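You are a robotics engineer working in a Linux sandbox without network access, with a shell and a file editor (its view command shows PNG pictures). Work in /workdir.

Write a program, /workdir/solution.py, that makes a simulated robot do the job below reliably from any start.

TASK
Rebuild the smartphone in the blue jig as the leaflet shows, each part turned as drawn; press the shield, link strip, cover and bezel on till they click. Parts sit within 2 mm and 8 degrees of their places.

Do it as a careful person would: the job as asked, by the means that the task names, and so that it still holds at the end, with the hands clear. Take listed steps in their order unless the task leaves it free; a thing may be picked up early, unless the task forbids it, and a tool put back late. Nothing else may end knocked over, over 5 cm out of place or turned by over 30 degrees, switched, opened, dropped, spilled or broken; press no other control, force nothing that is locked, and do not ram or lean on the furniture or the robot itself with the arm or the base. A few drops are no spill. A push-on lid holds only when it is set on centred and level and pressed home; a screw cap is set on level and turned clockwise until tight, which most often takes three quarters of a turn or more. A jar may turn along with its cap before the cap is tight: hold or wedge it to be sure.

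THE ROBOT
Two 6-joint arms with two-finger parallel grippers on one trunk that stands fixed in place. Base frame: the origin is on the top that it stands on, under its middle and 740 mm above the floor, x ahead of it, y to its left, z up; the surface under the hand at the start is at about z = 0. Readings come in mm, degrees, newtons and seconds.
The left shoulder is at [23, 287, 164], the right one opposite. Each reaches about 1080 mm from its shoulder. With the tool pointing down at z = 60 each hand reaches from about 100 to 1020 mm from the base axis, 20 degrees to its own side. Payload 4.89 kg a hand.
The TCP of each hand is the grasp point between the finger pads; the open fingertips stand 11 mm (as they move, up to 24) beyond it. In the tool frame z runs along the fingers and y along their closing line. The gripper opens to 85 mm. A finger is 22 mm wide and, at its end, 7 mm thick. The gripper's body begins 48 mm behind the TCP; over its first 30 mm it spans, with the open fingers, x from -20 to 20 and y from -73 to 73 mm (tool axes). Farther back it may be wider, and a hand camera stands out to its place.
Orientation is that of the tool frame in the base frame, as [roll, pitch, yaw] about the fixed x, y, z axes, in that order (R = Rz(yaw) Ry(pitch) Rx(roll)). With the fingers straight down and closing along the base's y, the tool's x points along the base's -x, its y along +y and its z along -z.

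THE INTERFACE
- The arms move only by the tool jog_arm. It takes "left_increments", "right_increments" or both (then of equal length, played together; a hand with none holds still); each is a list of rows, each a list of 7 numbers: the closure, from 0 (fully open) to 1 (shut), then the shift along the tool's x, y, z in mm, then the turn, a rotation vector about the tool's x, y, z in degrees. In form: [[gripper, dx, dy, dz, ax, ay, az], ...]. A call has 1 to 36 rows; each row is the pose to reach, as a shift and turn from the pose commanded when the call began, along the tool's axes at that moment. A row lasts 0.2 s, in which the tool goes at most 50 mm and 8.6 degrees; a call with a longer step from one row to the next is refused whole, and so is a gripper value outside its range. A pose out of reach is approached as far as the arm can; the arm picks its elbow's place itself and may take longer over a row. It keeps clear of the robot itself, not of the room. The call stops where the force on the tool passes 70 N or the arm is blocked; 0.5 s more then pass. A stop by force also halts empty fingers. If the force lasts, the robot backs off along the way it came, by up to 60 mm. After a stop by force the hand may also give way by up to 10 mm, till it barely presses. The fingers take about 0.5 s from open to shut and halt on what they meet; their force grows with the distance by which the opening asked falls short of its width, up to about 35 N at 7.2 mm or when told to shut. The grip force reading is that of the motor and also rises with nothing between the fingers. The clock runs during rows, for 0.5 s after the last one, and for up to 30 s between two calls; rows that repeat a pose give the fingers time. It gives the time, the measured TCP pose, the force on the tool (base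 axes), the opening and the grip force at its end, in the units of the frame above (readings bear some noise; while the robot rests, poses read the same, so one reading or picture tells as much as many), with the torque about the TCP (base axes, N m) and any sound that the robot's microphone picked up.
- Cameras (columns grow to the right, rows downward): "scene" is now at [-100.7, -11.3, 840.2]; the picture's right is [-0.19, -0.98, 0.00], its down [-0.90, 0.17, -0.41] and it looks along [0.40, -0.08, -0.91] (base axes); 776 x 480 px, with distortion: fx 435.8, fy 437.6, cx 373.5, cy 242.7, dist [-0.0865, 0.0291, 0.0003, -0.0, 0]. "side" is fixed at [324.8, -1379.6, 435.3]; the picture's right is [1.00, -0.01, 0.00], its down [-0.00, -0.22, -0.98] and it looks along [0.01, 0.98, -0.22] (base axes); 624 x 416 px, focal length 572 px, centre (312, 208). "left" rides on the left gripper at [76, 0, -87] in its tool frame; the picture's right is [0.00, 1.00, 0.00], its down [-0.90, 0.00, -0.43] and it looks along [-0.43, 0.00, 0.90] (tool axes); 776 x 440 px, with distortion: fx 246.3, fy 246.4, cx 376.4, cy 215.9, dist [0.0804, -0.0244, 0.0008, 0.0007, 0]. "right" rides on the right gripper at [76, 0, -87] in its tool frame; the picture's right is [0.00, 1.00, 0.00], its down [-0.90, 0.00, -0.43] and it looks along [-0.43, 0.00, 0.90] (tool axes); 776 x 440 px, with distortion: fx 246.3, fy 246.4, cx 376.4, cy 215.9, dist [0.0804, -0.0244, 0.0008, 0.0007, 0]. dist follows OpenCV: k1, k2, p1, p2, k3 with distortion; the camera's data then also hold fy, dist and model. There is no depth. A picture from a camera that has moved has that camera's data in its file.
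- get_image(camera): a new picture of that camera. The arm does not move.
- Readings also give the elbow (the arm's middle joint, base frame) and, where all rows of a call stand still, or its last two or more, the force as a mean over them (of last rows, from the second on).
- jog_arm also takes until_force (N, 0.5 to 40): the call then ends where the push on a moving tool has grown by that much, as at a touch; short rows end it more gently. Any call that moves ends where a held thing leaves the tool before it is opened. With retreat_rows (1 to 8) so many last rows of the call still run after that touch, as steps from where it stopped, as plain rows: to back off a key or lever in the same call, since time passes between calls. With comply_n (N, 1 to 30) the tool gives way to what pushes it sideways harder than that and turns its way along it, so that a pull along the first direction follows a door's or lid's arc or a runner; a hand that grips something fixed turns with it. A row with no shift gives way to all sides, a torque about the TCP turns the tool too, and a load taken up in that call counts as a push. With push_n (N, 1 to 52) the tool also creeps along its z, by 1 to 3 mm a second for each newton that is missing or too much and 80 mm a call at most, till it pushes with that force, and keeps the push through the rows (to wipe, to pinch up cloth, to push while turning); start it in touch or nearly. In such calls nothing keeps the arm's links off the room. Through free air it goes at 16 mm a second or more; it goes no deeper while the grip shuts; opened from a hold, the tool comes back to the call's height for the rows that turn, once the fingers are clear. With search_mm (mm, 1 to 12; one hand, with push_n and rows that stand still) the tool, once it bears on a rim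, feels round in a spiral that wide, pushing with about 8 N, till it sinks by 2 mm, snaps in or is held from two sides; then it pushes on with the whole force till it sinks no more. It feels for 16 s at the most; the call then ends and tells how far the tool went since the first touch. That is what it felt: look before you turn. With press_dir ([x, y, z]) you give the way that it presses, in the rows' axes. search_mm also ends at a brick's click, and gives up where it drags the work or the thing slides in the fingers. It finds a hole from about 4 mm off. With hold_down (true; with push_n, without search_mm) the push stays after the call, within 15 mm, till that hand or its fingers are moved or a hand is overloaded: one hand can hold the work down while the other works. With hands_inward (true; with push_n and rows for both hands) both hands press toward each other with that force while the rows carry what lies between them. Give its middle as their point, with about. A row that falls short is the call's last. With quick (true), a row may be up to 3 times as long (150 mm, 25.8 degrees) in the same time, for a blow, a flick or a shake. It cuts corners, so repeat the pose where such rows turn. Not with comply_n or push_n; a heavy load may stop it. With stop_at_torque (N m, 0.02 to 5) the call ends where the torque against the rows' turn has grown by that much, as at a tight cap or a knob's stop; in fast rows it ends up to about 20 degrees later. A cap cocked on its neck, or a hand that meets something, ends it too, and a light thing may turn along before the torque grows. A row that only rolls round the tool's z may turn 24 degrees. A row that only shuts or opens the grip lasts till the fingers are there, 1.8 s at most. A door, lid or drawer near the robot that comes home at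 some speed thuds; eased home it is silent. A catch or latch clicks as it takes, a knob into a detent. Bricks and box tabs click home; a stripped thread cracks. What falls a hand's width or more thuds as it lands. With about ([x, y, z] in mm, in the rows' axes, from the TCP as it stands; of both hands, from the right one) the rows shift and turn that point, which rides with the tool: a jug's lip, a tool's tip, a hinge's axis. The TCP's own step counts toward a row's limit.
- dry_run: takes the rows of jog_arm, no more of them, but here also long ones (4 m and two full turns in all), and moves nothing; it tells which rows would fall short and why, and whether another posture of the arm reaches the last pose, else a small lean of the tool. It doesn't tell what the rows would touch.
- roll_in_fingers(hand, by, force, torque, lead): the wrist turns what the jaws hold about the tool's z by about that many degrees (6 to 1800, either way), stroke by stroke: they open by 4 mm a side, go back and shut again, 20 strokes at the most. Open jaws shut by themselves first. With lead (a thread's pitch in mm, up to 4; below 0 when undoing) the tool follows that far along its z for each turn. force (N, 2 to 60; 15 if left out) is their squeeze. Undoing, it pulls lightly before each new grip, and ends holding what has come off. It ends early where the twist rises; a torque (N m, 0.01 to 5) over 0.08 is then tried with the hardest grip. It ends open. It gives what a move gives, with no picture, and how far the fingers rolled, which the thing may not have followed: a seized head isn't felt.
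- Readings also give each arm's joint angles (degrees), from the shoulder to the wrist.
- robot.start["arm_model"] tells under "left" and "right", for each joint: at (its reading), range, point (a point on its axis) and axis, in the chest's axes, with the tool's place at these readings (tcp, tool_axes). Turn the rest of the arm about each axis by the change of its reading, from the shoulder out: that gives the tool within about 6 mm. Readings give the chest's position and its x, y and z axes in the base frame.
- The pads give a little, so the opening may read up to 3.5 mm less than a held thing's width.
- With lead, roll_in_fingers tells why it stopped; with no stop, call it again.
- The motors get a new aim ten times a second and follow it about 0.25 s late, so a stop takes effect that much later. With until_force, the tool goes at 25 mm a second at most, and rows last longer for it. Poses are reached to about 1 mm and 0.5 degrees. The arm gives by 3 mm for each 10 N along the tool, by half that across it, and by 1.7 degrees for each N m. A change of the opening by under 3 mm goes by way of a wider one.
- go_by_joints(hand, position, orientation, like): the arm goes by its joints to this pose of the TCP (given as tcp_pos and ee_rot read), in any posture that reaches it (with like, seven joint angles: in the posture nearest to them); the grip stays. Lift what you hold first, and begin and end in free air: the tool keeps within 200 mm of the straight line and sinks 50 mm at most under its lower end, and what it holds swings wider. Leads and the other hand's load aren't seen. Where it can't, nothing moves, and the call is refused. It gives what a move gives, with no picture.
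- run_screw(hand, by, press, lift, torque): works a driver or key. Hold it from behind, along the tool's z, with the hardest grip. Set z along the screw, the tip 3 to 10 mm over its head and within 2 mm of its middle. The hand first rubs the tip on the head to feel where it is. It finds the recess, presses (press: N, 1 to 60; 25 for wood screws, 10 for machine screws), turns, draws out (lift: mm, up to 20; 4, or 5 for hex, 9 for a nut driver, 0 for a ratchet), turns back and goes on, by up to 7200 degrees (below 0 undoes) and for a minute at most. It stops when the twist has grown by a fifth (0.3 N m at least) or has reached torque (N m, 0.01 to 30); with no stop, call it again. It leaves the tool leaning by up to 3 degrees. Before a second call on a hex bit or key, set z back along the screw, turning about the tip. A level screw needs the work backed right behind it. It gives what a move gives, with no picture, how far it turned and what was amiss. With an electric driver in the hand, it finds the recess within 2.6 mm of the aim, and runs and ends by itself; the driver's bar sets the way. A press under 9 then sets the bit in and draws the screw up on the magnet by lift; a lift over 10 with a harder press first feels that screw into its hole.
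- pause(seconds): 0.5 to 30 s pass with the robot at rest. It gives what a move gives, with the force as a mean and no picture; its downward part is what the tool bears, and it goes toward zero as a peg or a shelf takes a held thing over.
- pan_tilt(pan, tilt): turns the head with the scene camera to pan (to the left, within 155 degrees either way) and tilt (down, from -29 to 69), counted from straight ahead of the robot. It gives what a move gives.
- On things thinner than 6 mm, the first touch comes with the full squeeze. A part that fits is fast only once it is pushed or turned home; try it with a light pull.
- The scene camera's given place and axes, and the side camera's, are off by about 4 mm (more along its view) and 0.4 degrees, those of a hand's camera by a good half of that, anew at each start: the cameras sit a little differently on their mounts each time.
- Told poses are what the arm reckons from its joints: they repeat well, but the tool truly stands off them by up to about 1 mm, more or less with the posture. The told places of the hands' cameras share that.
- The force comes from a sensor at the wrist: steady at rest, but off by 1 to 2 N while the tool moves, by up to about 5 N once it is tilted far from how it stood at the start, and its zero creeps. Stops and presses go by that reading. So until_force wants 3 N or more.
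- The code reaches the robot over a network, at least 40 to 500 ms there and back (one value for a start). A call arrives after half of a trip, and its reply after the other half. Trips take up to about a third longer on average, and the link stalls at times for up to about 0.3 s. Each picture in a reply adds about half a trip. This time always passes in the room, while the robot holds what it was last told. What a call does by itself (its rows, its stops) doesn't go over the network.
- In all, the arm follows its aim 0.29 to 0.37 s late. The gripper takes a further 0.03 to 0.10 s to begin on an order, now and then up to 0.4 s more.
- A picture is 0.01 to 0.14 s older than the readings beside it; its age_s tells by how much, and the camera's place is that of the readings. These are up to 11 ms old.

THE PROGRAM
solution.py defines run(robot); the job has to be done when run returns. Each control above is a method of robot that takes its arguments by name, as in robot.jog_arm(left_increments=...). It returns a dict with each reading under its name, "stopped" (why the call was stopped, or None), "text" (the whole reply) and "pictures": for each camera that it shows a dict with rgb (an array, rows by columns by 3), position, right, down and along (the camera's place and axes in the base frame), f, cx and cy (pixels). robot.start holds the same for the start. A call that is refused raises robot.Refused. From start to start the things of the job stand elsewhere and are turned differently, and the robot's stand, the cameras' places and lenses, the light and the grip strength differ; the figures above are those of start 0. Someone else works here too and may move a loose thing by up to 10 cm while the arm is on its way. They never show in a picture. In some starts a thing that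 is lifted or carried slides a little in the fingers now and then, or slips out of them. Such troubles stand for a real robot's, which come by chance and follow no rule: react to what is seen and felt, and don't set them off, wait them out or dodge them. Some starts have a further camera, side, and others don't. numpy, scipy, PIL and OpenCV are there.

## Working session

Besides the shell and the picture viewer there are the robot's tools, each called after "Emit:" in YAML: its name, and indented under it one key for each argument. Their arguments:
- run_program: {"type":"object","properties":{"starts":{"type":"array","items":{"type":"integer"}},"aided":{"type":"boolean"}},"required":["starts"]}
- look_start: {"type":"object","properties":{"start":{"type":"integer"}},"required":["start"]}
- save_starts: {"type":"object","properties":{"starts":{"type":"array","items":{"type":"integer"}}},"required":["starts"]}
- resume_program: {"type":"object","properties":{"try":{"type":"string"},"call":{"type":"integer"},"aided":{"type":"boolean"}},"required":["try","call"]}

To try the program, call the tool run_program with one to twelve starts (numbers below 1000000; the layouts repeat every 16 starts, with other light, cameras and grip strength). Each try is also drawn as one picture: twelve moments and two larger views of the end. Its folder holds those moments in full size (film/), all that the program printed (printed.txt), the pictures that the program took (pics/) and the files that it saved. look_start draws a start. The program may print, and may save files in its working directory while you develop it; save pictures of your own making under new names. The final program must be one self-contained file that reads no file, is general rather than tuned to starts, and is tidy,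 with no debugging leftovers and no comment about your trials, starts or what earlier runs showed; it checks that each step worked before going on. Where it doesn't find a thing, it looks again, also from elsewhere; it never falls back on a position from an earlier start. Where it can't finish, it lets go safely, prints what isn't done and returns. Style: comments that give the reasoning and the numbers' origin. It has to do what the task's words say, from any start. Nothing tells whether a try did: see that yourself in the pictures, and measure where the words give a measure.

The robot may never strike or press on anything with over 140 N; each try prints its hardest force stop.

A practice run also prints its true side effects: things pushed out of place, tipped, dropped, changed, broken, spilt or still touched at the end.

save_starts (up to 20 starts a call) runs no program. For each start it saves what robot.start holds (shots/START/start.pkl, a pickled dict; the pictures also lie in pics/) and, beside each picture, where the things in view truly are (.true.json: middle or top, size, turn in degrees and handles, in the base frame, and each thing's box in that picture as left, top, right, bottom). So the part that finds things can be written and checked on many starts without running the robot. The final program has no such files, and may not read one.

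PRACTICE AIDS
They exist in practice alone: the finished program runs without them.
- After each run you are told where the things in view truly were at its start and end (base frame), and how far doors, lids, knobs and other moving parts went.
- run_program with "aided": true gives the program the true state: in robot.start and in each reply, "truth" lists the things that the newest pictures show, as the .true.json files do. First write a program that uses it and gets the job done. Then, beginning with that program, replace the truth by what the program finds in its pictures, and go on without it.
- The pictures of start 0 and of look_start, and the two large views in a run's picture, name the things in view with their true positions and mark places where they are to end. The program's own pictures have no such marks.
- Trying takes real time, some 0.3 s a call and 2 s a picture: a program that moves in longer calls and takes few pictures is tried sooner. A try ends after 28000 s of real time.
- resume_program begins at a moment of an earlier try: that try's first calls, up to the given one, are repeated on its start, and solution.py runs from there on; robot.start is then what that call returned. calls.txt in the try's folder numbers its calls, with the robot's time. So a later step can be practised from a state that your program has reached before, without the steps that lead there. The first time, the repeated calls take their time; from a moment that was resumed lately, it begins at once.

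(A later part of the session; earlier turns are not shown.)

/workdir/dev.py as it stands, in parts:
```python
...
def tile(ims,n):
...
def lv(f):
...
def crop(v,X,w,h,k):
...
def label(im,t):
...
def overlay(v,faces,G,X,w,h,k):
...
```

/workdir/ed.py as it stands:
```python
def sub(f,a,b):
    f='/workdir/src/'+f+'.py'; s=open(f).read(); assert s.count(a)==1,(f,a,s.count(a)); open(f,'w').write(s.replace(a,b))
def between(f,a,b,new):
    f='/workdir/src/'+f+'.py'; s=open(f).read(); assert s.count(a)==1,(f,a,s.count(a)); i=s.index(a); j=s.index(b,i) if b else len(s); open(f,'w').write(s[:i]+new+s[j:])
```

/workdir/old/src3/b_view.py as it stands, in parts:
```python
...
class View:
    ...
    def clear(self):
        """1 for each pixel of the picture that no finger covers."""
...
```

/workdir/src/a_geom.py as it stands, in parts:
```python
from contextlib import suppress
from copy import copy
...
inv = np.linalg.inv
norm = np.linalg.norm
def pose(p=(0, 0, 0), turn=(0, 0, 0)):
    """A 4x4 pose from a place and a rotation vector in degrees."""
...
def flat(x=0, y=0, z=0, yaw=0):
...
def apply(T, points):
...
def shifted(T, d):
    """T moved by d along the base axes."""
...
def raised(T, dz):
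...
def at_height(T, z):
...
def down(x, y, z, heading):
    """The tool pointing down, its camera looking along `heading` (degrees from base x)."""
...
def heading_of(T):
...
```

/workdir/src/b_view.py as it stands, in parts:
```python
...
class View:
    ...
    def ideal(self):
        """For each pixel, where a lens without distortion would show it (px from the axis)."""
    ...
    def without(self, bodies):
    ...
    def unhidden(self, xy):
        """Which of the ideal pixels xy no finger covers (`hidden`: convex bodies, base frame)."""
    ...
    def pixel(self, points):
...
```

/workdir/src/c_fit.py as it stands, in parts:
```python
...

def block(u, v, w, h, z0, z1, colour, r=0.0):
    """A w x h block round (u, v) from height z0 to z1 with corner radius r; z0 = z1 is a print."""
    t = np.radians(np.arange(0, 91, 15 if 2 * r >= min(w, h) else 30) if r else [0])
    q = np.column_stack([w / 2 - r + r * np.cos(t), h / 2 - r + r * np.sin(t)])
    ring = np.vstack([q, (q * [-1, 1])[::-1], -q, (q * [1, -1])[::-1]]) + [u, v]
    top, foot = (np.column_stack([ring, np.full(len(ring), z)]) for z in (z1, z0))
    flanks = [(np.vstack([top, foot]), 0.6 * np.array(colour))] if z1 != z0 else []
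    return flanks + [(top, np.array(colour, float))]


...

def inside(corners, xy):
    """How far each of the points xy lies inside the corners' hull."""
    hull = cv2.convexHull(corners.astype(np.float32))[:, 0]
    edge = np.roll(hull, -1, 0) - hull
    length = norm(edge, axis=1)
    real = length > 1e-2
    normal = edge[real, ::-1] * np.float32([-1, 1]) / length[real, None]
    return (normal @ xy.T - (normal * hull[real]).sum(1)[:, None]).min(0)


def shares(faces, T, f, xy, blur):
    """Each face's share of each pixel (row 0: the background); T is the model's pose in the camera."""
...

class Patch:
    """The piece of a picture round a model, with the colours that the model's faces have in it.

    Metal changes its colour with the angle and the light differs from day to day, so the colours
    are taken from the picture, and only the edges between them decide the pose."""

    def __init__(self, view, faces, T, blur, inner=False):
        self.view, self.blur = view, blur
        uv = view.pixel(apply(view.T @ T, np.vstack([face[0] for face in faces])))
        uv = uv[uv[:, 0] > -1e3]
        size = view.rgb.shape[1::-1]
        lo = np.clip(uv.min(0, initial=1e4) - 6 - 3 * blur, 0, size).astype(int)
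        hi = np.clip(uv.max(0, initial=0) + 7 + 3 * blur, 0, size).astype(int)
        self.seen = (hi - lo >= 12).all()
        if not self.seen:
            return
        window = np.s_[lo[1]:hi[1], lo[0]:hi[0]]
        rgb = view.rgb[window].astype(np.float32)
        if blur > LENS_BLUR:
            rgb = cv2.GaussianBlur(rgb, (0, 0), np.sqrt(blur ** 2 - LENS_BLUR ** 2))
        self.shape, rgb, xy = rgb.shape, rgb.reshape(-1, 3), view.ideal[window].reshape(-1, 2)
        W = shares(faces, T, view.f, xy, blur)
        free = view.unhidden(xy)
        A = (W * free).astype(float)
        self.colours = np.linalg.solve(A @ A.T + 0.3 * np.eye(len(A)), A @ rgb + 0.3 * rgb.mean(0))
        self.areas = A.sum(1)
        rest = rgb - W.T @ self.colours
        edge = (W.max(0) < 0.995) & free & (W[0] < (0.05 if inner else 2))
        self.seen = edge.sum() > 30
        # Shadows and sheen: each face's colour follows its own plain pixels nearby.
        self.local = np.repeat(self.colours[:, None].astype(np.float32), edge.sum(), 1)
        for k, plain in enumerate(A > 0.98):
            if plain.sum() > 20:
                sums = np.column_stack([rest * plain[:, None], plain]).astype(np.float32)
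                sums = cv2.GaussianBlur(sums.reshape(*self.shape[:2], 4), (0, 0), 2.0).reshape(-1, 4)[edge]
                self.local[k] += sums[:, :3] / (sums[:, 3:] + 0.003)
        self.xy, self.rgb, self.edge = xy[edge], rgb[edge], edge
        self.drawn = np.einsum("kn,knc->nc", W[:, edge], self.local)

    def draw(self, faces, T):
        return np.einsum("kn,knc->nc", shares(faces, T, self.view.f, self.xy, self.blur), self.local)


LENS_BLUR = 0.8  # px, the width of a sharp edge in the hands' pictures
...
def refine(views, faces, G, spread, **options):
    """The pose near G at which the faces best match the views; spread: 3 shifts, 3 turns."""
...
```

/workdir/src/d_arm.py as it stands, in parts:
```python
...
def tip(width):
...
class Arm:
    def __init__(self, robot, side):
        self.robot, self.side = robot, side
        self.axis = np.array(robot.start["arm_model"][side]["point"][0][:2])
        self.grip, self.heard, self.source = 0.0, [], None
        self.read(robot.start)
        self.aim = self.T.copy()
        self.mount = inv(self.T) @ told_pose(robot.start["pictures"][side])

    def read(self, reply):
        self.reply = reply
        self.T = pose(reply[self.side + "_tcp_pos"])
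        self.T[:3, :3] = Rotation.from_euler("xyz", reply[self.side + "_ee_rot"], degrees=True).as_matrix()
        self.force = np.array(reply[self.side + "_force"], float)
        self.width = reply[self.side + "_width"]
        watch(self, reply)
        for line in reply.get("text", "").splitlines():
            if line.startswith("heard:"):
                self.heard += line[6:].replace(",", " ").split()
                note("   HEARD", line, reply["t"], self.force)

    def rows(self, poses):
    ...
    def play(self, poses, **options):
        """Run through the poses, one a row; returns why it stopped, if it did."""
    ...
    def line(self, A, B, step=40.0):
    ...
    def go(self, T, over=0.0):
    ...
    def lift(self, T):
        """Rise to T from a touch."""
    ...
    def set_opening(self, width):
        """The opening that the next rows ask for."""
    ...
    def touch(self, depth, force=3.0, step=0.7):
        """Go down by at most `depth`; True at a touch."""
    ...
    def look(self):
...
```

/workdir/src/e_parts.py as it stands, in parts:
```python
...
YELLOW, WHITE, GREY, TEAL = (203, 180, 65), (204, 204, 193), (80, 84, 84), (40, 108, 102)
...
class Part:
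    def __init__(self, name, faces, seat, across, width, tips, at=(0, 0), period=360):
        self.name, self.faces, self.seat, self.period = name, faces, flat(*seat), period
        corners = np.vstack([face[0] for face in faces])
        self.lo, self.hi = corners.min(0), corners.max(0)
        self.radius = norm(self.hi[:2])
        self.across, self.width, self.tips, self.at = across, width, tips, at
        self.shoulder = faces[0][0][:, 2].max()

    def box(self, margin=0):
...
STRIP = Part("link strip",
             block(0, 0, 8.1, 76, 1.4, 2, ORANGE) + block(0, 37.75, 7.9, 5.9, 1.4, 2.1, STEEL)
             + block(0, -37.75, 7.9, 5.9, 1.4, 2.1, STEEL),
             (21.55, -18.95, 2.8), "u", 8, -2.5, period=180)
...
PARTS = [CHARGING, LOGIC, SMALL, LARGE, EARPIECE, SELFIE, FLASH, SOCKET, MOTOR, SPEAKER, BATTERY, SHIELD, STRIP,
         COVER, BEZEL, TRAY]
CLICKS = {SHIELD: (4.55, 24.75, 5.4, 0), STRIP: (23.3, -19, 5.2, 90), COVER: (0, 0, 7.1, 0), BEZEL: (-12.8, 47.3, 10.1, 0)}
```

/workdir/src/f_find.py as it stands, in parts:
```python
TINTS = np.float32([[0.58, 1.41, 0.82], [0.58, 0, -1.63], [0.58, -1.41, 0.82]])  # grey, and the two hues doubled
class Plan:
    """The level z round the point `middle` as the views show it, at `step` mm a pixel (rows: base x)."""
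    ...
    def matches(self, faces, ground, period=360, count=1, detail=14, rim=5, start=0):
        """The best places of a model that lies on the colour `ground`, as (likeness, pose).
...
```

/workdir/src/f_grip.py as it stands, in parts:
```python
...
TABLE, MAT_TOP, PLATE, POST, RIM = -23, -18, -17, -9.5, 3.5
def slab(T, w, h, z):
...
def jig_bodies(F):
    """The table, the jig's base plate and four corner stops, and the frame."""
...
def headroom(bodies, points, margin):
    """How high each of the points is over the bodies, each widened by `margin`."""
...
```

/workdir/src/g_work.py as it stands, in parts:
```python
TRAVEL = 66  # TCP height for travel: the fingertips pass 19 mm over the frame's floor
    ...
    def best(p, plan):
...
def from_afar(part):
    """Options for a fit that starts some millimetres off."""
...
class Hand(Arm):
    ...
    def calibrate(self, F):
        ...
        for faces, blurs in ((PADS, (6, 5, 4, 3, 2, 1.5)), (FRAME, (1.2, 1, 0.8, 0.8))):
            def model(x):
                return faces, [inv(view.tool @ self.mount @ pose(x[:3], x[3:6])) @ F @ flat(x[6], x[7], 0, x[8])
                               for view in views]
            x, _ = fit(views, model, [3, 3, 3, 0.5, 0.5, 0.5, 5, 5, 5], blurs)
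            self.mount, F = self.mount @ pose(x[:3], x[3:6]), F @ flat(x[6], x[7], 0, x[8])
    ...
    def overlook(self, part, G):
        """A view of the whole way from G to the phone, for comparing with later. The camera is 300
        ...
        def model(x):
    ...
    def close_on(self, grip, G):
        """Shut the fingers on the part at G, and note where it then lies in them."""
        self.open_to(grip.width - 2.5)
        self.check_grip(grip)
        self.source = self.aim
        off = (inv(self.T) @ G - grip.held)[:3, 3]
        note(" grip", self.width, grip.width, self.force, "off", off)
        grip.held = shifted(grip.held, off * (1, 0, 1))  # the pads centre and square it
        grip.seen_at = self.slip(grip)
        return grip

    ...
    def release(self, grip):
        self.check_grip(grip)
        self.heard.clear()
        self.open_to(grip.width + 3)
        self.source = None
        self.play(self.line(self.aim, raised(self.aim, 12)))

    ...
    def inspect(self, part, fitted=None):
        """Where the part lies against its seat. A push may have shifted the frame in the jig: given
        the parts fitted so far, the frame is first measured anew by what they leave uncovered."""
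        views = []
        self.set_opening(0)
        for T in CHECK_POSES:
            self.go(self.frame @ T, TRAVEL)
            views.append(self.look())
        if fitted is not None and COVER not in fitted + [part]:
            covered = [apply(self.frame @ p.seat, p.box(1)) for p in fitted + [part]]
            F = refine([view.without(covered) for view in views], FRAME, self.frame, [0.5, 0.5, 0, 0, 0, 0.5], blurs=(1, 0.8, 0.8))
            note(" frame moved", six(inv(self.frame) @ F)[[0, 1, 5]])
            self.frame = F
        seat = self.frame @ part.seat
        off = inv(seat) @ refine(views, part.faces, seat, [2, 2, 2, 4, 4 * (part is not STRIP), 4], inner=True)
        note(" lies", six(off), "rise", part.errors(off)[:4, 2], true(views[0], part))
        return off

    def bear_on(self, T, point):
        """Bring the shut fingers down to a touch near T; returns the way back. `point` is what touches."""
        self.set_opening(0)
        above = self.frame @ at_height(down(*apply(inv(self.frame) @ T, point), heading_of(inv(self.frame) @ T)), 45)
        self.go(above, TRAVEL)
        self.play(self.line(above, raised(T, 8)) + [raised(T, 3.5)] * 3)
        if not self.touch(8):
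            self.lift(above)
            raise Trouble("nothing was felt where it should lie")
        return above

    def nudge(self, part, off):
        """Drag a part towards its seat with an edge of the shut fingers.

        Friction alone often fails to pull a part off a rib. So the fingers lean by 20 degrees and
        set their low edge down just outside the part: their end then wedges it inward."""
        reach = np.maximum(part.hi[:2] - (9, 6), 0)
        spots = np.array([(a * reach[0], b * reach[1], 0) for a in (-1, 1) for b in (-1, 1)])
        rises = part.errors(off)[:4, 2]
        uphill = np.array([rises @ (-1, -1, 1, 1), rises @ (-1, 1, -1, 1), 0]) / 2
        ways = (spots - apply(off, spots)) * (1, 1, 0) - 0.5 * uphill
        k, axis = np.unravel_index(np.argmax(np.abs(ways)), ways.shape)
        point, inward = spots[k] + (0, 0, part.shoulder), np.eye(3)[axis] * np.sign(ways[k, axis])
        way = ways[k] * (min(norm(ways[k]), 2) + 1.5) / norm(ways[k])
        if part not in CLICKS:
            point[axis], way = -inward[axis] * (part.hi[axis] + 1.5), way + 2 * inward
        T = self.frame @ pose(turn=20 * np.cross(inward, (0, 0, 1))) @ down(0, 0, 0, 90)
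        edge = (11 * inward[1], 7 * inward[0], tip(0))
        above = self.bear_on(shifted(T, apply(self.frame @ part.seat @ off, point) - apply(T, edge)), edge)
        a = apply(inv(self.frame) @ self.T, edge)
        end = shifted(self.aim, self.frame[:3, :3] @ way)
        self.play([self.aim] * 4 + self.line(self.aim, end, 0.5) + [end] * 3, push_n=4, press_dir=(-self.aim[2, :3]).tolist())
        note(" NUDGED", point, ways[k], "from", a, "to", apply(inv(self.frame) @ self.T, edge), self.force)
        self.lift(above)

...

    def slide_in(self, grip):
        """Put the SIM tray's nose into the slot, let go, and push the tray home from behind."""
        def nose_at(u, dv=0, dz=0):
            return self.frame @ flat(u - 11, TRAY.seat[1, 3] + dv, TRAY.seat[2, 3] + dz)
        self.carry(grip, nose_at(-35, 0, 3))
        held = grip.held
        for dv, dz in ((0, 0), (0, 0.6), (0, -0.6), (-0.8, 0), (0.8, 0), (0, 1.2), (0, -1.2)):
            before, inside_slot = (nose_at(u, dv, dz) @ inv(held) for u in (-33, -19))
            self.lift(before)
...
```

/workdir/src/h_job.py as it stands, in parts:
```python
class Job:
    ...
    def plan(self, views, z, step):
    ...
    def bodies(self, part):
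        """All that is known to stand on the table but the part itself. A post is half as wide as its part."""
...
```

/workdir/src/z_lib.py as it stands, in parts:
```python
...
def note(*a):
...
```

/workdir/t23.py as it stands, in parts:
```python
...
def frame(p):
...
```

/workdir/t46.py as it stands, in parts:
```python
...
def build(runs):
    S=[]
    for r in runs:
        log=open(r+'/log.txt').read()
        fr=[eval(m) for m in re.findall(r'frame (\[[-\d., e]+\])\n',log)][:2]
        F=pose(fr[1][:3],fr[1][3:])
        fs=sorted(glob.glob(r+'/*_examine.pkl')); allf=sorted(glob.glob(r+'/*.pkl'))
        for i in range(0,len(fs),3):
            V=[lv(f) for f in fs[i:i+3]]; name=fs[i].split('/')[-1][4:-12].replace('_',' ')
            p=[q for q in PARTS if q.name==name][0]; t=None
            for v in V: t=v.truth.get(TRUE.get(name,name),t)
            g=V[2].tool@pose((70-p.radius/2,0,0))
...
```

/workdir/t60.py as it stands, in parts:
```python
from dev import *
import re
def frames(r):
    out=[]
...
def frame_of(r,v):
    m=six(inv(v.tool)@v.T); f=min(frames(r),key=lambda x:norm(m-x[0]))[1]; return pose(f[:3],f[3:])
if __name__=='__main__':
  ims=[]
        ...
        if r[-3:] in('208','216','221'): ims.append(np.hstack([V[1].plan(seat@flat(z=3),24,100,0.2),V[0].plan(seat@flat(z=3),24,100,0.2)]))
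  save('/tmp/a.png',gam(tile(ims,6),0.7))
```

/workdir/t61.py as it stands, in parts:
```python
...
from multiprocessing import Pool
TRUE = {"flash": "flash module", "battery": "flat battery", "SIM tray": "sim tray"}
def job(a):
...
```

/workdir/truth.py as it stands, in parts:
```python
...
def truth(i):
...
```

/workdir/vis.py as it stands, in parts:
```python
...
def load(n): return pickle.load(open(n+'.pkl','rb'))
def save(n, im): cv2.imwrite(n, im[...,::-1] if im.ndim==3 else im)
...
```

```bash
cd /workdir && python3 - <<'E'
from ed import *
sub('g_work','''        off = inv(seat) @ refine(views, part.faces, seat, [2, 2, 2, 4, 4 * (part is not STRIP), 4], inner=True)
''','''        off = inv(seat) @ refine(views, part.faces, seat, [2, 2, 2, 4, 4 * (part is not STRIP), 4], inner=True,
                                 blurs=np.geomspace(3, LENS_BLUR, 12), haste=1.6)
''')
between('g_work','    def bear_on(','    def nudge(','''    @contextmanager
    def bearing_on(self, T, point):
        """Bring the shut fingers down near T, and afterwards up again; gives whether `point` on them touches."""
        self.set_opening(0)
        above = self.frame @ at_height(down(*apply(inv(self.frame) @ T, point), heading_of(inv(self.frame) @ T)), 45)
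        self.go(above, TRAVEL)
        self.play(self.line(above, raised(T, 8)) + [raised(T, 3.5)] * 3)
        yield self.touch(8)
        self.lift(above)

''')
between('g_work','        above = self.bear_on(shifted(T','    def slide_in(','''        T = shifted(T, apply(self.frame @ part.seat @ off, point) - apply(T, edge))
        with self.bearing_on(T, edge) as touches:
            if touches:  # if not, the part has most likely slid home before the fingers
                end = shifted(self.aim, self.frame[:3, :3] @ way)
                self.play([self.aim] * 4 + self.line(self.aim, end, 0.5) + [end] * 3,
                          push_n=4, press_dir=(-self.aim[2, :3]).tolist())
            note(" NUDGED", point, ways[k], touches)

    def click(self, part):
        """Press the part with the flat of the shut fingers; True once it has clicked."""
        u, v, home, heading = CLICKS[part]
        with self.bearing_on(self.frame @ down(u, v, home + 1 + tip(0), heading), (0, 0, tip(0))) as touches:
            note(" touch", touches, self.heard)
            for force in (6, 9, 12):
                if touches and not self.clicked:
                    self.play([self.aim] * 6, push_n=force)
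                    note(" press", force, self.T[2, 3] - tip(0) - self.frame[2, 3] - home, self.heard)
        return self.clicked

    def seat(self, part, fitted):
        """See that the part which was let go is home, and help it there; True if it is."""
        for nudges in range(6):
            off = self.inspect(part, fitted if nudges else None)
            errors = np.abs(part.errors(off))
            if errors[4:, :2].max() < 2 and self.click(part) if part in CLICKS else errors[:4, 2].max() < 1.1:
                return True
            if nudges == 5 or norm(off[:2, 3]) > 4.5:
                return False
            self.nudge(part, off)

''')
sub('a_geom','from contextlib import suppress','from contextlib import contextmanager, suppress')
sub('g_work','        self.heard.clear()\n','')
sub('g_work','        self.source = self.aim\n','        self.source, self.clicked = self.aim, False\n')
sub('d_arm','self.grip, self.heard, self.source = 0.0, [], None','self.grip, self.clicked, self.source = 0.0, False, None')
sub('d_arm','''        for line in reply.get("text", "").splitlines():
            if line.startswith("heard:"):
                self.heard += line[6:].replace(",", " ").split()
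                note("   HEARD", line, reply["t"], self.force)
''','''        for sounds in re.findall(r"^heard:(.*)", reply.get("text", ""), re.M):
            note("   HEARD", sounds, reply["t"], self.force)
            for sound in re.findall("snap|pop", sounds):  # a catch snaps as it takes, and pops as it lets go
                self.clicked = sound == "snap"
''')
sub('a_geom','from contextlib','import re\nfrom contextlib')
s=open('src/g_work.py').read().replace('self.heard','self.clicked'); open('src/g_work.py','w').write(s)
E
cat drops.py | head -40; for r in 026 027 028 029 030; do python3 drops.py $r 2>/dev/null | cut -c1-150; done | head -70
```

```text
import sys,re,glob
for r in sys.argv[1:]:
  for f in sorted(glob.glob(f'runs/{r}*/log.txt')):
    part=None; st=0; print(f)
    for l in open(f):
        if '=====' in l: part=l.split('=====')[1].split('cpu')[0].strip()
        if 'DROPPED' in l or 'left the tool' in l and 'STOPPED' in l: st=1; d=re.sub(r'\s+',' ',l.split('frame')[-1].strip() if 'DROPPED' in l else 'natural '+l[-30:].strip())
        if st and 'truly' in l: print('  ',part,d,l.split('truly')[1].strip()); st=0
runs/026_start130/log.txt
runs/027_start130/log.txt
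runs/028_start101/log.txt
   charging board [ 89.79 -75.57 31.76] ([194.0, -153.0, 5.0], -81.0, 'tilt', 8)
   logic board [-53.07 67.45 30.31] ([361.0, 58.0, 7.0], -89.0, 'tilt', 0)
   small camera [-45.06 39.09 33.2 ] ([310.0, 53.0, 8.0], -90.0, 'tilt', 180)
   large camera [-175.73 104.2 24.6 ] ([388.0, 169.0, 16.0], -85.0, 'tilt', 0)
   earpiece [15.24 57.8 35.8 ] ([378.0, -10.0, 2.0], -51.0, 'tilt', 0)
   selfie camera [-57.13 53.89 35.01] ([328.0, 69.0, 7.0], 89.0, 'tilt', 180)
   flash [-1.47 44.35 34.81] ([321.0, 12.0, 7.0], -102.0, 'tilt', 0)
   headphone socket [ 89.79 -50.45 31.78] ([229.0, -140.0, 2.0], 96.0, 'tilt', 180)
   vibration motor [157.93 1.16 24.8 ] ([284.0, -214.0, 15.0], -74.0, 'tilt', 0)
   loudspeaker [139.28 -44.8 24.6 ] ([232.0, -221.0, 13.0], -74.0, 'tilt', 22)
   battery [43.19 13.72 33.3 ] ([307.0, -106.0, 5.0], -79.0, 'tilt', 6)
   steel shield [ 4.55 24.66 32.81] ([299.0, -26.0, 28.0], -90.0, 'tilt', 2)
   link strip [ 46.02 -21.48 33.46] ([258.0, -93.0, 1.0], 102.0, 'tilt', 180)
   back cover [187.9 47.58 25.31] ([334.0, -256.0, 15.0], -73.0, 'tilt', 5)
   camera bezel [-65.39 20.83 34.1 ] ([278.0, 75.0, 11.0], -90.0, 'tilt', 20)
   SIM tray [-58.9 22.1 26.08] ([299.0, 15.0, 6.0], -87.0, 'tilt', 0)
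runs/028_start104/log.txt
   logic board [-162.1 63.61 22.81] ([346.0, 171.0, 14.0], -65.0, 'tilt', 23)
   small camera [-183.1 -7.29 25.3 ] ([260.0, 194.0, 8.0], -63.0, 'tilt', 0)
   large camera [-101.95 53.14 24.6 ] ([329.0, 106.0, 8.0], -77.0, 'tilt', 0)
   earpiece [-113.17 82.82 24.8 ] ([364.0, 125.0, 10.0], -50.0, 'tilt', 90)
   selfie camera [-54.52 44.2 35.26] ([312.0, 62.0, 2.0], -77.0, 'tilt', 0)
   flash [-108.57 35.41 24.71] ([309.0, 108.0, 15.0], -71.0, 'tilt', 0)
   headphone socket [ 23.12 -78.22 31.9 ] ([181.0, -82.0, 2.0], -85.0, 'tilt', 0)
   vibration motor [-21.4 -42.86 33.08] ([234.0, -18.0, 26.0], -92.0, 'tilt', 14)
   loudspeaker [ 140.16 -102.48 24.9 ] ([157.0, -211.0, 7.0], -72.0, 'tilt', 0)
   battery [ 17.97 -19.24 38.74] ([245.0, -89.0, 7.0], -75.0, 'tilt', 0)
   steel shield [-19.14 15.03 48.88] ([271.0, 40.0, 1.0], 97.0, 'tilt', 180)
   link strip [ 54.71 -61.23 40.5 ] ([185.0, -88.0, 9.0], 10.0, 'tilt', 90)
   back cover [185.99 -41.99 39. ] ([229.0, -242.0, 15.0], -68.0, 'tilt', 0)
   camera bezel [-183.65 -80.94 24.4 ] ([180.0, 175.0, 15.0], -68.0, 'tilt', 0)
   SIM tray [-103.68 -37.21 49.09] ([217.0, 81.0, 6.0], -73.0, 'tilt', 2)
runs/029_start104/log.txt
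runs/030_start200/log.txt
runs/030_start201/log.txt
runs/030_start202/log.txt
runs/030_start203/log.txt
runs/030_start204/log.txt
runs/030_start205/log.txt
   steel shield natural one [319.7 -52.1 56.5] 22.4 ([315.0, -39.0, 14.0], -98.0, 'tilt', 103)
runs/030_start206/log.txt
runs/030_start207/log.txt
runs/030_start208/log.txt
runs/030_start209/log.txt
runs/030_start210/log.txt
runs/030_start211/log.txt
```

```bash
cd /workdir && cat > t62.py <<'E'
from t60 import *
TRUE = {"flash": "flash module", "battery": "flat battery", "SIM tray": "sim tray"}
def cases(pat):
    """distinct (run, part, files, truth) of examine triples that show the part"""
    out=[]
    for r in sorted(glob.glob('runs/'+pat)):
        fs=sorted(glob.glob(r+'/*_examine.pkl')); seen=set(); i=0
        while i<len(fs):
            j=i+1
            while j<len(fs) and j-i<3 and int(fs[j].split('/')[-1][:3])==int(fs[j-1].split('/')[-1][:3])+1: j+=1
            g=fs[i:j]; i=j
            name=g[0].split('/')[-1][4:-12].replace('_',' '); v=lv(g[-1]); t=v.truth.get(TRUE.get(name,name))
            if not t or len(g)<2: continue
            key=(name,tuple(np.round(np.array(t['centre'])/4)),t['tilt']//10)
            if norm(v.T[:2,3]-t['centre'][:2])<40 and key not in seen: seen.add(key); out.append((r,name,g,t))
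    return out
if __name__=='__main__':
    C=cases('028*')+cases('030*')+cases('036*'); pickle.dump(C,open('tmp/cases.pkl','wb')); print(len(C)); ims=[]
    for r,name,g,t in C:
        if t['tilt']>30:
            ims.append(label(np.hstack([crop(lv(f),t['centre'],64,64,2) for f in g]),f"{name} {t['tilt']} z{t['centre'][2]}"))
    print(t); save('/tmp/a.png',gam(tile(ims,3),0.7))
E
python3 t62.py
```

```text
49
{'name': 'earpiece', 'centre': [335.0, -45.0, 25.0], 'size': [20.0, 10.0, 4.0], 'yaw': -90.0, 'tilt': 0, 'foot_top_z': [23.0, 27.0]}
```

View /tmp/a.png

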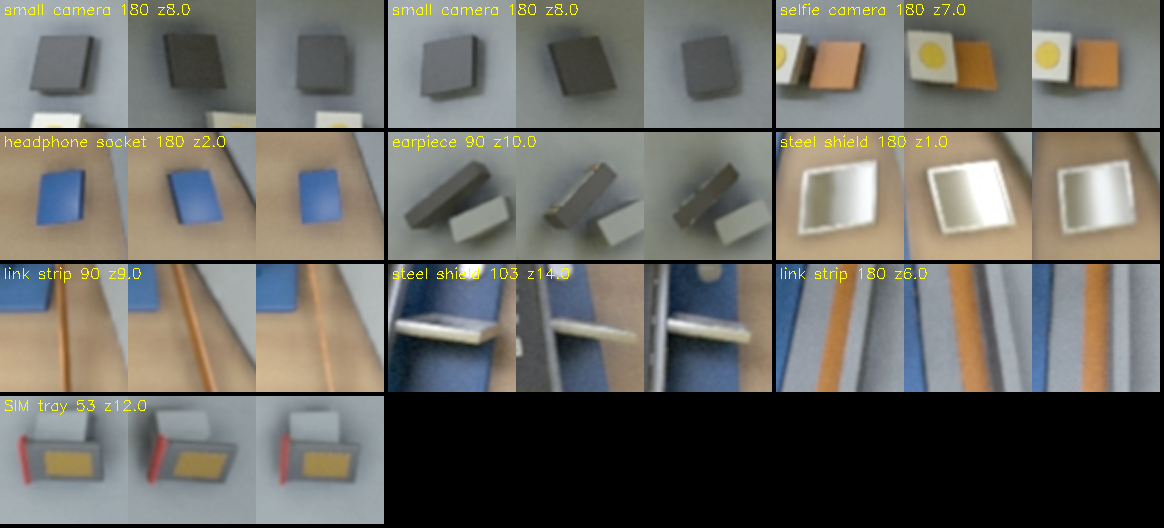

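```bash
cd /workdir && cp -r src old/src5 && python3 - <<'E'
from ed import *
between('c_fit','def inside(corners','def inside(corners','''def from_below(faces):
    """The model as seen from under it: the flanks and the plain foot of each block, the lowest last."""
    flanks = sorted((face for face in faces if np.ptp(face[0][:, 2])), key=lambda face: -face[0][:, 2].min())
    return [face for corners, colour in flanks for face in ((corners, colour), (np.split(corners, 2)[1], colour / SHADE))]


def lit(faces, G):
    """The faces in the colours that they have at the pose G: the more one faces up, the brighter."""
    level, steep = (SHADE + (1 - SHADE) * up for up in (abs(G[2, 2]), norm(G[:2, 2])))
    return [(corners, colour * (steep / SHADE if np.ptp(corners[:, 2]) else level)) for corners, colour in faces]


''')
sub('c_fit','0.6 * np.array(colour))]','SHADE * np.array(colour))]')
sub('c_fit','def block(u, v','SHADE = 0.6  # how bright an upright face is against a level one\n\n\ndef block(u, v')
between('c_fit','class Patch:',None,'''class Patch:
    """The piece of a picture round a model that stands at T in the camera's frame."""

    def __init__(self, view, faces, T, blur):
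        self.view, self.blur = view, blur
        self.faces = faces if inv(T)[2, 3] > 0 else from_below(faces)
        uv = view.pixel(apply(view.T @ T, np.vstack([face[0] for face in faces])))
        uv = uv[uv[:, 0] > -1e3]
        size = view.rgb.shape[1::-1]
        lo = np.clip(uv.min(0, initial=1e4) - 6 - 3 * blur, 0, size).astype(int)
        hi = np.clip(uv.max(0, initial=0) + 7 + 3 * blur, 0, size).astype(int)
        self.seen = (hi - lo >= 12).all()
        if self.seen:
            window = np.s_[lo[1]:hi[1], lo[0]:hi[0]]
            rgb = view.rgb[window].astype(np.float32)
            if blur > LENS_BLUR:
                rgb = cv2.GaussianBlur(rgb, (0, 0), np.sqrt(blur ** 2 - LENS_BLUR ** 2))
            self.shape, self.rgb, self.xy = rgb.shape[:2], rgb.reshape(-1, 3), view.ideal[window].reshape(-1, 2)
            self.shares, self.free = shares(self.faces, T, view.f, self.xy, blur), view.unhidden(self.xy)


class Edges(Patch):
    """The pixels of a patch along the model's edges, and the colours on both sides of them.

    Metal changes its colour with the angle and the light differs from day to day, so the colours
    are taken from the picture, and only the edges between them decide the pose."""

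    def __init__(self, view, faces, T, blur, inner):
        super().__init__(view, faces, T, blur)
        if not self.seen:
            return
        W, A = self.shares, (self.shares * self.free).astype(float)
        colours = np.linalg.solve(A @ A.T + 0.3 * np.eye(len(A)), A @ self.rgb + 0.3 * self.rgb.mean(0))
        rest = self.rgb - W.T @ colours
        edge = (W.max(0) < 0.995) & self.free & (W[0] < (0.05 if inner else 2))
        self.seen = edge.sum() > 30
        # Shadows and sheen: each face's colour follows its own plain pixels nearby.
        self.colours = np.repeat(colours[:, None].astype(np.float32), edge.sum(), 1)
        for k, plain in enumerate(A > 0.98):
            if plain.sum() > 20:
                sums = np.column_stack([rest * plain[:, None], plain]).astype(np.float32)
                sums = cv2.GaussianBlur(sums.reshape(*self.shape, 4), (0, 0), 2.0).reshape(-1, 4)[edge]
                self.colours[k] += sums[:, :3] / (sums[:, 3:] + 0.003)
        self.xy, self.rgb = self.xy[edge], self.rgb[edge]
        self.drawn = np.einsum("kn,knc->nc", W[:, edge], self.colours)

    def draw(self, T):
        return np.einsum("kn,knc->nc", shares(self.faces, T, self.view.f, self.xy, self.blur), self.colours)


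LENS_BLUR = 0.8  # px, the width of a sharp edge in the hands' pictures


def fit(views, faces, poses, spread, blurs=(2.0, 1.6, 1.2, 1.0, 0.8, 0.8, 0.8), inner=False, haste=1.0):
    """Gauss-Newton fit of a drawn model to pictures, from blurred to sharp; returns x.

    poses(x) gives the model's pose in each view's camera; x starts at zero and is expected within
    `spread` of it (0 holds it). With `inner`, the sharp rounds leave out the model's outline, which
    ribs and neighbours disturb. The colours adapt to a wrong pose and so shorten each step, which
    `haste` makes up for from a rough start."""
    x, step, free = np.zeros(len(spread)), 0.05, np.flatnonzero(spread)
    for blur in blurs:
        H = np.diag((20 / np.array(spread, float)[free]) ** 2)  # 20: a pixel's scatter in grey levels
        g = -H @ x[free]
        for view, T, *moved in zip(views, poses(x), *[poses(x + step * e) for e in np.eye(len(x))[free]]):
            edges = Edges(view, faces, T, blur, inner and blur < 1.3)
            if edges.seen:
                rest = edges.rgb - edges.drawn
                J = np.array([edges.draw(M) - edges.drawn for M in moved], float) / step
                miss = norm(rest, axis=1)
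                weight = 1 / (1 + (miss / max(2.5 * np.median(miss), 8)) ** 2)
                H += np.einsum("inc,jnc,n->ij", J, J, weight)
                g += np.einsum("inc,nc,n->i", J, rest, weight)
        x[free] += haste * np.linalg.solve(H, g)
    return x


def refine(views, faces, G, spread, **options):
    """The pose near G at which the faces best match the views; spread: 3 shifts, 3 turns."""
    x = fit(views, faces, lambda x: [inv(view.T) @ G @ pose(x[:3], x[3:]) for view in views], spread, **options)
    return G @ pose(x[:3], x[3:])
''')
sub('g_work','''            def model(x):
                return faces, [inv(view.tool @ self.mount @ pose(x[:3], x[3:6])) @ F @ flat(x[6], x[7], 0, x[8])
                               for view in views]
            x, _ = fit(views, model, [3''','''            def poses(x):
                return [inv(view.tool @ self.mount @ pose(x[:3], x[3:6])) @ F @ flat(x[6], x[7], 0, x[8]) for view in views]
            x = fit(views, faces, poses, [3''')
sub('g_work','''        def model(x):
            return grip.part.faces, [inv(self.mount) @ pose((0, x[0], x[1])) @ grip.held]
        return fit([self.look()], model, [1, 2], inner=True)[0]
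''','''        return fit([self.look()], grip.part.faces, lambda x: [inv(self.mount) @ pose((0, *x)) @ grip.held], [1, 2], inner=True)
''')
E
cat > src/f_lying.py <<'E'


def likeness(views, faces, G):
    """How like the views the model is at G, in its own colours: a correlation, 1 at best."""
    sums = np.array([0, 1.0, 1.0])
    for view in views:
        patch = Patch(view, faces, inv(view.T) @ G, 1.0)
        if patch.seen:
            body = (patch.shares[0] < 0.7).reshape(patch.shape).astype(np.uint8)
            near = (cv2.dilate(body, cv2.getStructuringElement(cv2.MORPH_ELLIPSE, (9, 9))).ravel() > 0) & patch.free
            rim = near & (patch.shares[0] > 0.9)
            if rim.any():
                colours = [np.median(patch.rgb[rim], 0)] + [colour for _, colour in lit(patch.faces, G)]
                a, b = ((rgb - rgb.mean(0)) @ TINTS for rgb in (patch.shares[:, near].T @ colours, patch.rgb[near]))
                sums += (a * b).sum(), (a * a).sum(), (b * b).sum() + near.sum() * 15 ** 2
    return sums[0] / np.sqrt(sums[1] * sums[2])


def attitudes(part):
    """The ways in which a part may come to lie, each as its pose round its own middle."""
    sides = range(0, part.period, 90)
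    turns = [(0, 0), (180, 0)] + [(tilt, side) for tilt in (45, 90, 135) for side in sides]
    poses = [pose(turn=(tilt, 0, 0)) @ flat(yaw=side) @ pose(-part.middle) for tilt, side in turns]
    return [A for A in poses if np.ptp(apply(A, part.box())[:, 2]) < 30]


def lying(views, part, G, bodies, F, reach=14):
    """The pose of a part that lies anyhow near G, with a score. The last view is from straight above."""
    eye = views[-1].T[:3, 3]
    beside = [view.without([slab(F, 60, 132, RIM), apply(F, block(0, 0, 60, 132, -2, RIM, GREY)[0][0])]) for view in views]
    grid = np.stack(np.meshgrid(*np.linspace(part.lo, part.hi, 7).T), -1).reshape(-1, 3)

    def showing(H):
        return views if apply(H, part.box())[:, 2].max() > F[2, 3] - 3 else beside

    def score(H):
        gap = headroom(bodies, apply(H, grid), -1).min()
        return likeness(showing(H), part.faces, H) - 0.02 * max(0, abs(gap + 1) - 3)
    plans = [Plan(views[-1:], G[:2, 3], F[2, 3] + z, [2.6 * part.radius + 2 * reach + 6] * 2, 0.7) for z in (-16, 2)]
    starts = []
    for A in attitudes(part):
        faces = part.faces if A[2, 2] > -0.1 else from_below(part.faces)
        faces = [(apply(A, corners), colour) for corners, colour in lit(faces, A)]
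        period = part.period if abs(A[2, 2]) > 0.9 else 360
        H = max((plan.matches(faces, np.median(plan.rgb, (0, 1)), period, detail=20, rim=3)[0] for plan in plans), key=lambda m: m[0])[1]
        ray = (H[:3, 3] - eye) / (H[2, 3] - eye[2])
        levels = [shifted(H @ A, ray * (F[2, 3] + z - H[2, 3])) for z in range(TABLE + 1, 16, 3)]
        starts.append(max(((score(S), S) for S in levels), key=lambda m: m[0]))
    found = []
    for s, H in sorted(starts, key=lambda m: -m[0])[:4]:
        H = refine(showing(H), part.faces, H, [3, 3, 3, 20, 20, 10 * (part.period > 1)], **from_afar(part))
        found.append((score(H), H, s))
    return sorted(found, key=lambda m: -m[0])
E
python3 - <<'E'
from ed import *
sub('e_parts','        self.radius = norm(self.hi[:2])\n','        self.middle, self.radius = (self.lo + self.hi) / 2, norm(self.hi[:2])\n')
E
cat > t63.py <<'E'
from t62 import *
import sys, dev
from multiprocessing import Pool
dev.note=lambda *a:None
BY={p.name:p for p in PARTS}
def world(r,name,v):
    log=open(r+'/log.txt').read(); F=frame_of(r,v); num=lambda s:[float(x) for x in s.split()]
    B=jig_bodies(F)
    for a,w,h in re.findall(r' mat \[(.*?)\] (\S+) (\S+)',log):
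        a=num(a); B.append(slab(flat(a[0],a[1],F[2,3]+MAT_TOP,a[2]),float(w),float(h),0))
    for n,a in re.findall(r' stock (.*?) \[(.*?)\]',log):
        a=num(a); p=BY[n]; B.append(slab(flat(a[0],a[1],F[2,3]+POST,a[2]),*(p.hi-p.lo)[:2]/2+1,0))
    for p in PARTS:
        t=v.truth.get(TRUE.get(p.name,p.name))
        if t and p.name!=name: B+=p.bodies(flat(*t['centre'][:2],t['foot_top_z'][0],t['yaw']))
    return F,B
def job(c):
    r,name,g,t=c; V=[lv(f) for f in g]; p=BY[name]; F,B=world(r,name,V[-1]); t0=time.process_time()
    rng=np.random.default_rng(int(t['centre'][0])); G=flat(*(t['centre'][:2]+rng.uniform(-6,6,2)),13)
    R=lying(V,p,G,B,F)
    def desc(H):
        b=apply(H,p.box()); return np.r_[apply(H,p.middle)[:2]-t['centre'][:2],b[:,2].max()-t['foot_top_z'][1],np.degrees(np.arccos(np.clip(H[2,2],-1,1)))]
    d=desc(R[0][1]); ok=norm(d[:2])<2.2 and abs(d[2])<3.5 and abs(d[3]-t['tilt'])<14
    return ok,f"{r[-3:]} {name[:9]:9s} tilt {t['tilt']:3d} z{t['centre'][2]:.0f} {time.process_time()-t0:.0f}s "+' '.join(f"{s:.2f}({s0:.2f}){desc(H).round(1)}" for s,H,s0 in R[:2 if ok else 3]).replace('  ',' ').replace('  ',' '),R,d
if __name__=='__main__':
    C=pickle.load(open('tmp/cases.pkl','rb')); idx=[int(a) for a in sys.argv[1:]] or range(len(C))
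    R=Pool(2).map(job,[C[i] for i in idx],1); pickle.dump(R,open('tmp/res.pkl','wb'))
    for i,(ok,s,_,d) in zip(idx,R):
        if not ok or C[i][3]['tilt']>10: print(i,'ok ' if ok else 'BAD',s)
    print(sum(r[0] for r in R),'of',len(R),'scores',np.sort([r[2][0][0] for r in R if r[0]]).round(2))
E
export OMP_NUM_THREADS=1 OPENBLAS_NUM_THREADS=1; time python3 t63.py
```

```text
2 BAD 101 small cam tilt 180 z8 3s 0.54(0.37)[ 0.8 2.7 -0.4 53.9] 0.52(0.45)[ 5. 1.7 4. 89.2] 0.51(0.52)[ 0.6 2.1 5. 155.7]
3 BAD 101 small cam tilt 180 z8 3s 0.61(0.49)[ 1.5 1.2 1.4 156.4] 0.56(0.42)[ 6.1 1.5 3.2 86.3] 0.48(0.42)[1.5 0.8 2. 9.6]
5 BAD 101 selfie ca tilt 180 z7 2s 0.64(0.59)[ 0.1 1.2 3.4 164. ] 0.61(0.65)[ 0.3 0.8 3. 174.1] 0.60(0.57)[ 0.1 3.1 0.9 96.2]
7 ok  101 headphone tilt 180 z2 6s 0.94(0.92)[ -0.3 0.1 0.6 178.6] 0.94(0.86)[ -0.3 0.1 0.7 177.6]
8 ok  101 loudspeak tilt  22 z13 6s 0.83(0.64)[-0.6 0.2 0.9 21.7] 0.83(0.62)[-0.6 0.2 0.8 21.7]
11 BAD 101 steel shi tilt   2 z28 5s 0.59(0.51)[ -0.2 -0.9 4. 164.5] 0.53(0.50)[-0.8 -2.1 2. 37.5] 0.51(0.43)[ -0.6 -3.3 2.2 151.4]
13 ok  101 camera be tilt  20 z11 10s 0.74(0.56)[-0.4 0.2 0.5 19.2] 0.74(0.62)[-0.4 0.2 0.5 19.2]
15 ok  104 logic boa tilt  23 z14 9s 0.84(0.33)[ 0.3 0.3 0.2 21.6] 0.83(0.62)[ 0.3 0.3 0.3 21.6]
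19 BAD 104 earpiece  tilt  90 z10 5s 0.65(0.66)[ 1.1 0.9 1.7 117.6] 0.58(0.55)[ 1.1 1. 2.3 159. ] 0.55(0.54)[ 1.3 1.3 1.9 163.2]
22 ok  104 vibration tilt  14 z26 1s 0.74(0.65)[-0.2 -0.3 -0.9 5.5] 0.70(0.74)[-0.2 -0.8 0.1 16.2]
24 ok  104 loudspeak tilt  15 z29 6s 0.92(0.61)[ 0.2 0.5 0.5 14.8] 0.92(0.79)[ 0.2 0.5 0.5 14.8]
25 BAD 104 battery   tilt   0 z7 2s 0.33(0.36)[38.8 18.1 23. 22.6] 0.06(0.22)[-11.6 7.9 19.1 176.9]
26 BAD 104 steel shi tilt 180 z1 5s 0.65(0.68)[ -0.1 3.2 17.1 132.1] 0.63(0.62)[ 0. -0.3 3. 172.3] 0.62(0.61)[ 0. -0.2 2.1 7.6]
27 BAD 104 link stri tilt  90 z9 15s 0.40(0.28)[60.3 32.4 8.9 5.2] 0.40(0.28)[ 60.6 32.4 9.6 177.3] 0.17(0.19)[-73.5 -20.1 -10.5 90.4]
31 BAD 201 SIM tray  tilt   0 z24 9s 0.60(0.61)[ 23.7 -15.5 12.5 39.1] 0.59(0.59)[ 20.1 -15.2 14.6 40.2] 0.52(0.57)[ 19.8 -14.3 7.5 4.9]
35 BAD 205 steel shi tilt 103 z14 5s 0.67(0.45)[ 33.9 -23.6 8.8 32. ] 0.67(0.47)[ 33.9 -23.8 8.8 148.5] 0.55(0.50)[ 35.8 -19.1 13.1 152. ]
36 ok  205 link stri tilt 180 z6 15s 0.80(0.76)[ -0.5 0.1 2.7 166.1] 0.80(0.73)[ -0.5 0.1 2.8 165.1]
38 BAD 207 headphone tilt   8 z26 6s 0.39(0.39)[-24.5 2.1 -13.2 36.9] 0.20(0.42)[-12.1 -33.4 -3.8 91.3] 0.17(0.42)[-12.2 -33.8 -4.9 90.7]
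40 BAD 210 small cam tilt   0 z16 3s 0.73(0.74)[ 0.9 -0.2 2.5 18.2] 0.72(0.66)[ 0.9 -1. 3.9 23.1] 0.69(0.68)[ 0.8 -0.5 1.1 161.5]
45 ok  213 SIM tray  tilt  53 z12 9s 0.82(0.75)[-0.5 0.1 0.2 52.8] 0.81(0.53)[-0.4 0.1 -0.3 51. ]
37 of 49 scores [0.56 0.56 0.59 0.6  0.63 0.64 0.67 0.69 0.71 0.73 0.74 0.74 0.74 0.74 0.8  0.8  0.8  0.8  0.82 0.82 0.83 0.83 0.83 0.84 0.84 0.84 0.85 0.87 0.88 0.88 0.89 0.9  0.92 0.92 0.92 0.93 0.94]
real	2m25.167s
user	4m44.389s
sys	0m0.301s
```

```bash
cd /workdir && cat > t64.py <<'E'
from t63 import *
C=pickle.load(open('tmp/cases.pkl','rb')); R=pickle.load(open('tmp/res.pkl','rb')); ims=[]
for i in map(int,sys.argv[1:]):
    r,name,g,t=C[i]; p=BY[name]; V=[lv(f) for f in g]; H=R[i][2][0][1] if R[i][2] else flat(); n=max(48,int(p.radius*4)); k=130/n
    ims.append(label(np.hstack([cv2.resize(overlay(v,p.faces[:2],H,t['centre'],n,n,max(1,round(k))),(130,130)) for v in V]),f"{i} {name} {t['tilt']}"))
    o=[f for f in sorted(glob.glob(r+'/*overlook.pkl')) if f<g[0]][-1]
    print(i,'overlook median',np.median(lv(o).rgb,(0,1)),'top',np.median(V[-1].rgb,(0,1)),'part',[np.median(crop(v,t['centre'],5,5,1),(0,1)) for v in V])
save('/tmp/a.png',tile(ims,3))
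E
python3 t64.py 2 3 5 11 19 25 26 27 40
```

```text
2 overlook median [122. 113.  85.] top [103.  98.  80.] part [array([79., 83., 86.]), array([33., 34., 28.]), array([54., 56., 57.])]
3 overlook median [115. 105.  78.] top [102.  89.  66.] part [array([76., 80., 82.]), array([36., 36., 30.]), array([50., 53., 53.])]
5 overlook median [129. 119.  90.] top [105. 100.  82.] part [array([167., 113.,  71.]), array([99., 56., 11.]), array([150.,  91.,  40.])]
11 overlook median [117. 107.  81.] top [95. 95. 79.] part [array([212., 223., 224.]), array([106., 102.,  68.]), array([153., 158., 157.])]
19 overlook median [153. 138. 100.] top [134. 119.  90.] part [array([42., 43., 38.]), array([55., 56., 52.]), array([44., 43., 36.])]
25 overlook median [157. 135.  94.] top [145. 130.  93.] part [array([93., 94., 92.]), array([113., 113., 109.]), array([ 98., 100.,  96.])]
26 overlook median [149. 131.  91.] top [128. 126.  98.] part [array([159., 161., 153.]), array([209., 207., 192.]), array([220., 224., 221.])]
27 overlook median [146. 128.  90.] top [152. 142. 114.] part [array([118.,  82.,  48.]), array([130.,  83.,  44.]), array([167., 125.,  87.])]
40 overlook median [144. 129.  91.] top [142. 120.  86.] part [array([38., 59., 88.]), array([48., 64., 88.]), array([37., 58., 91.])]
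```

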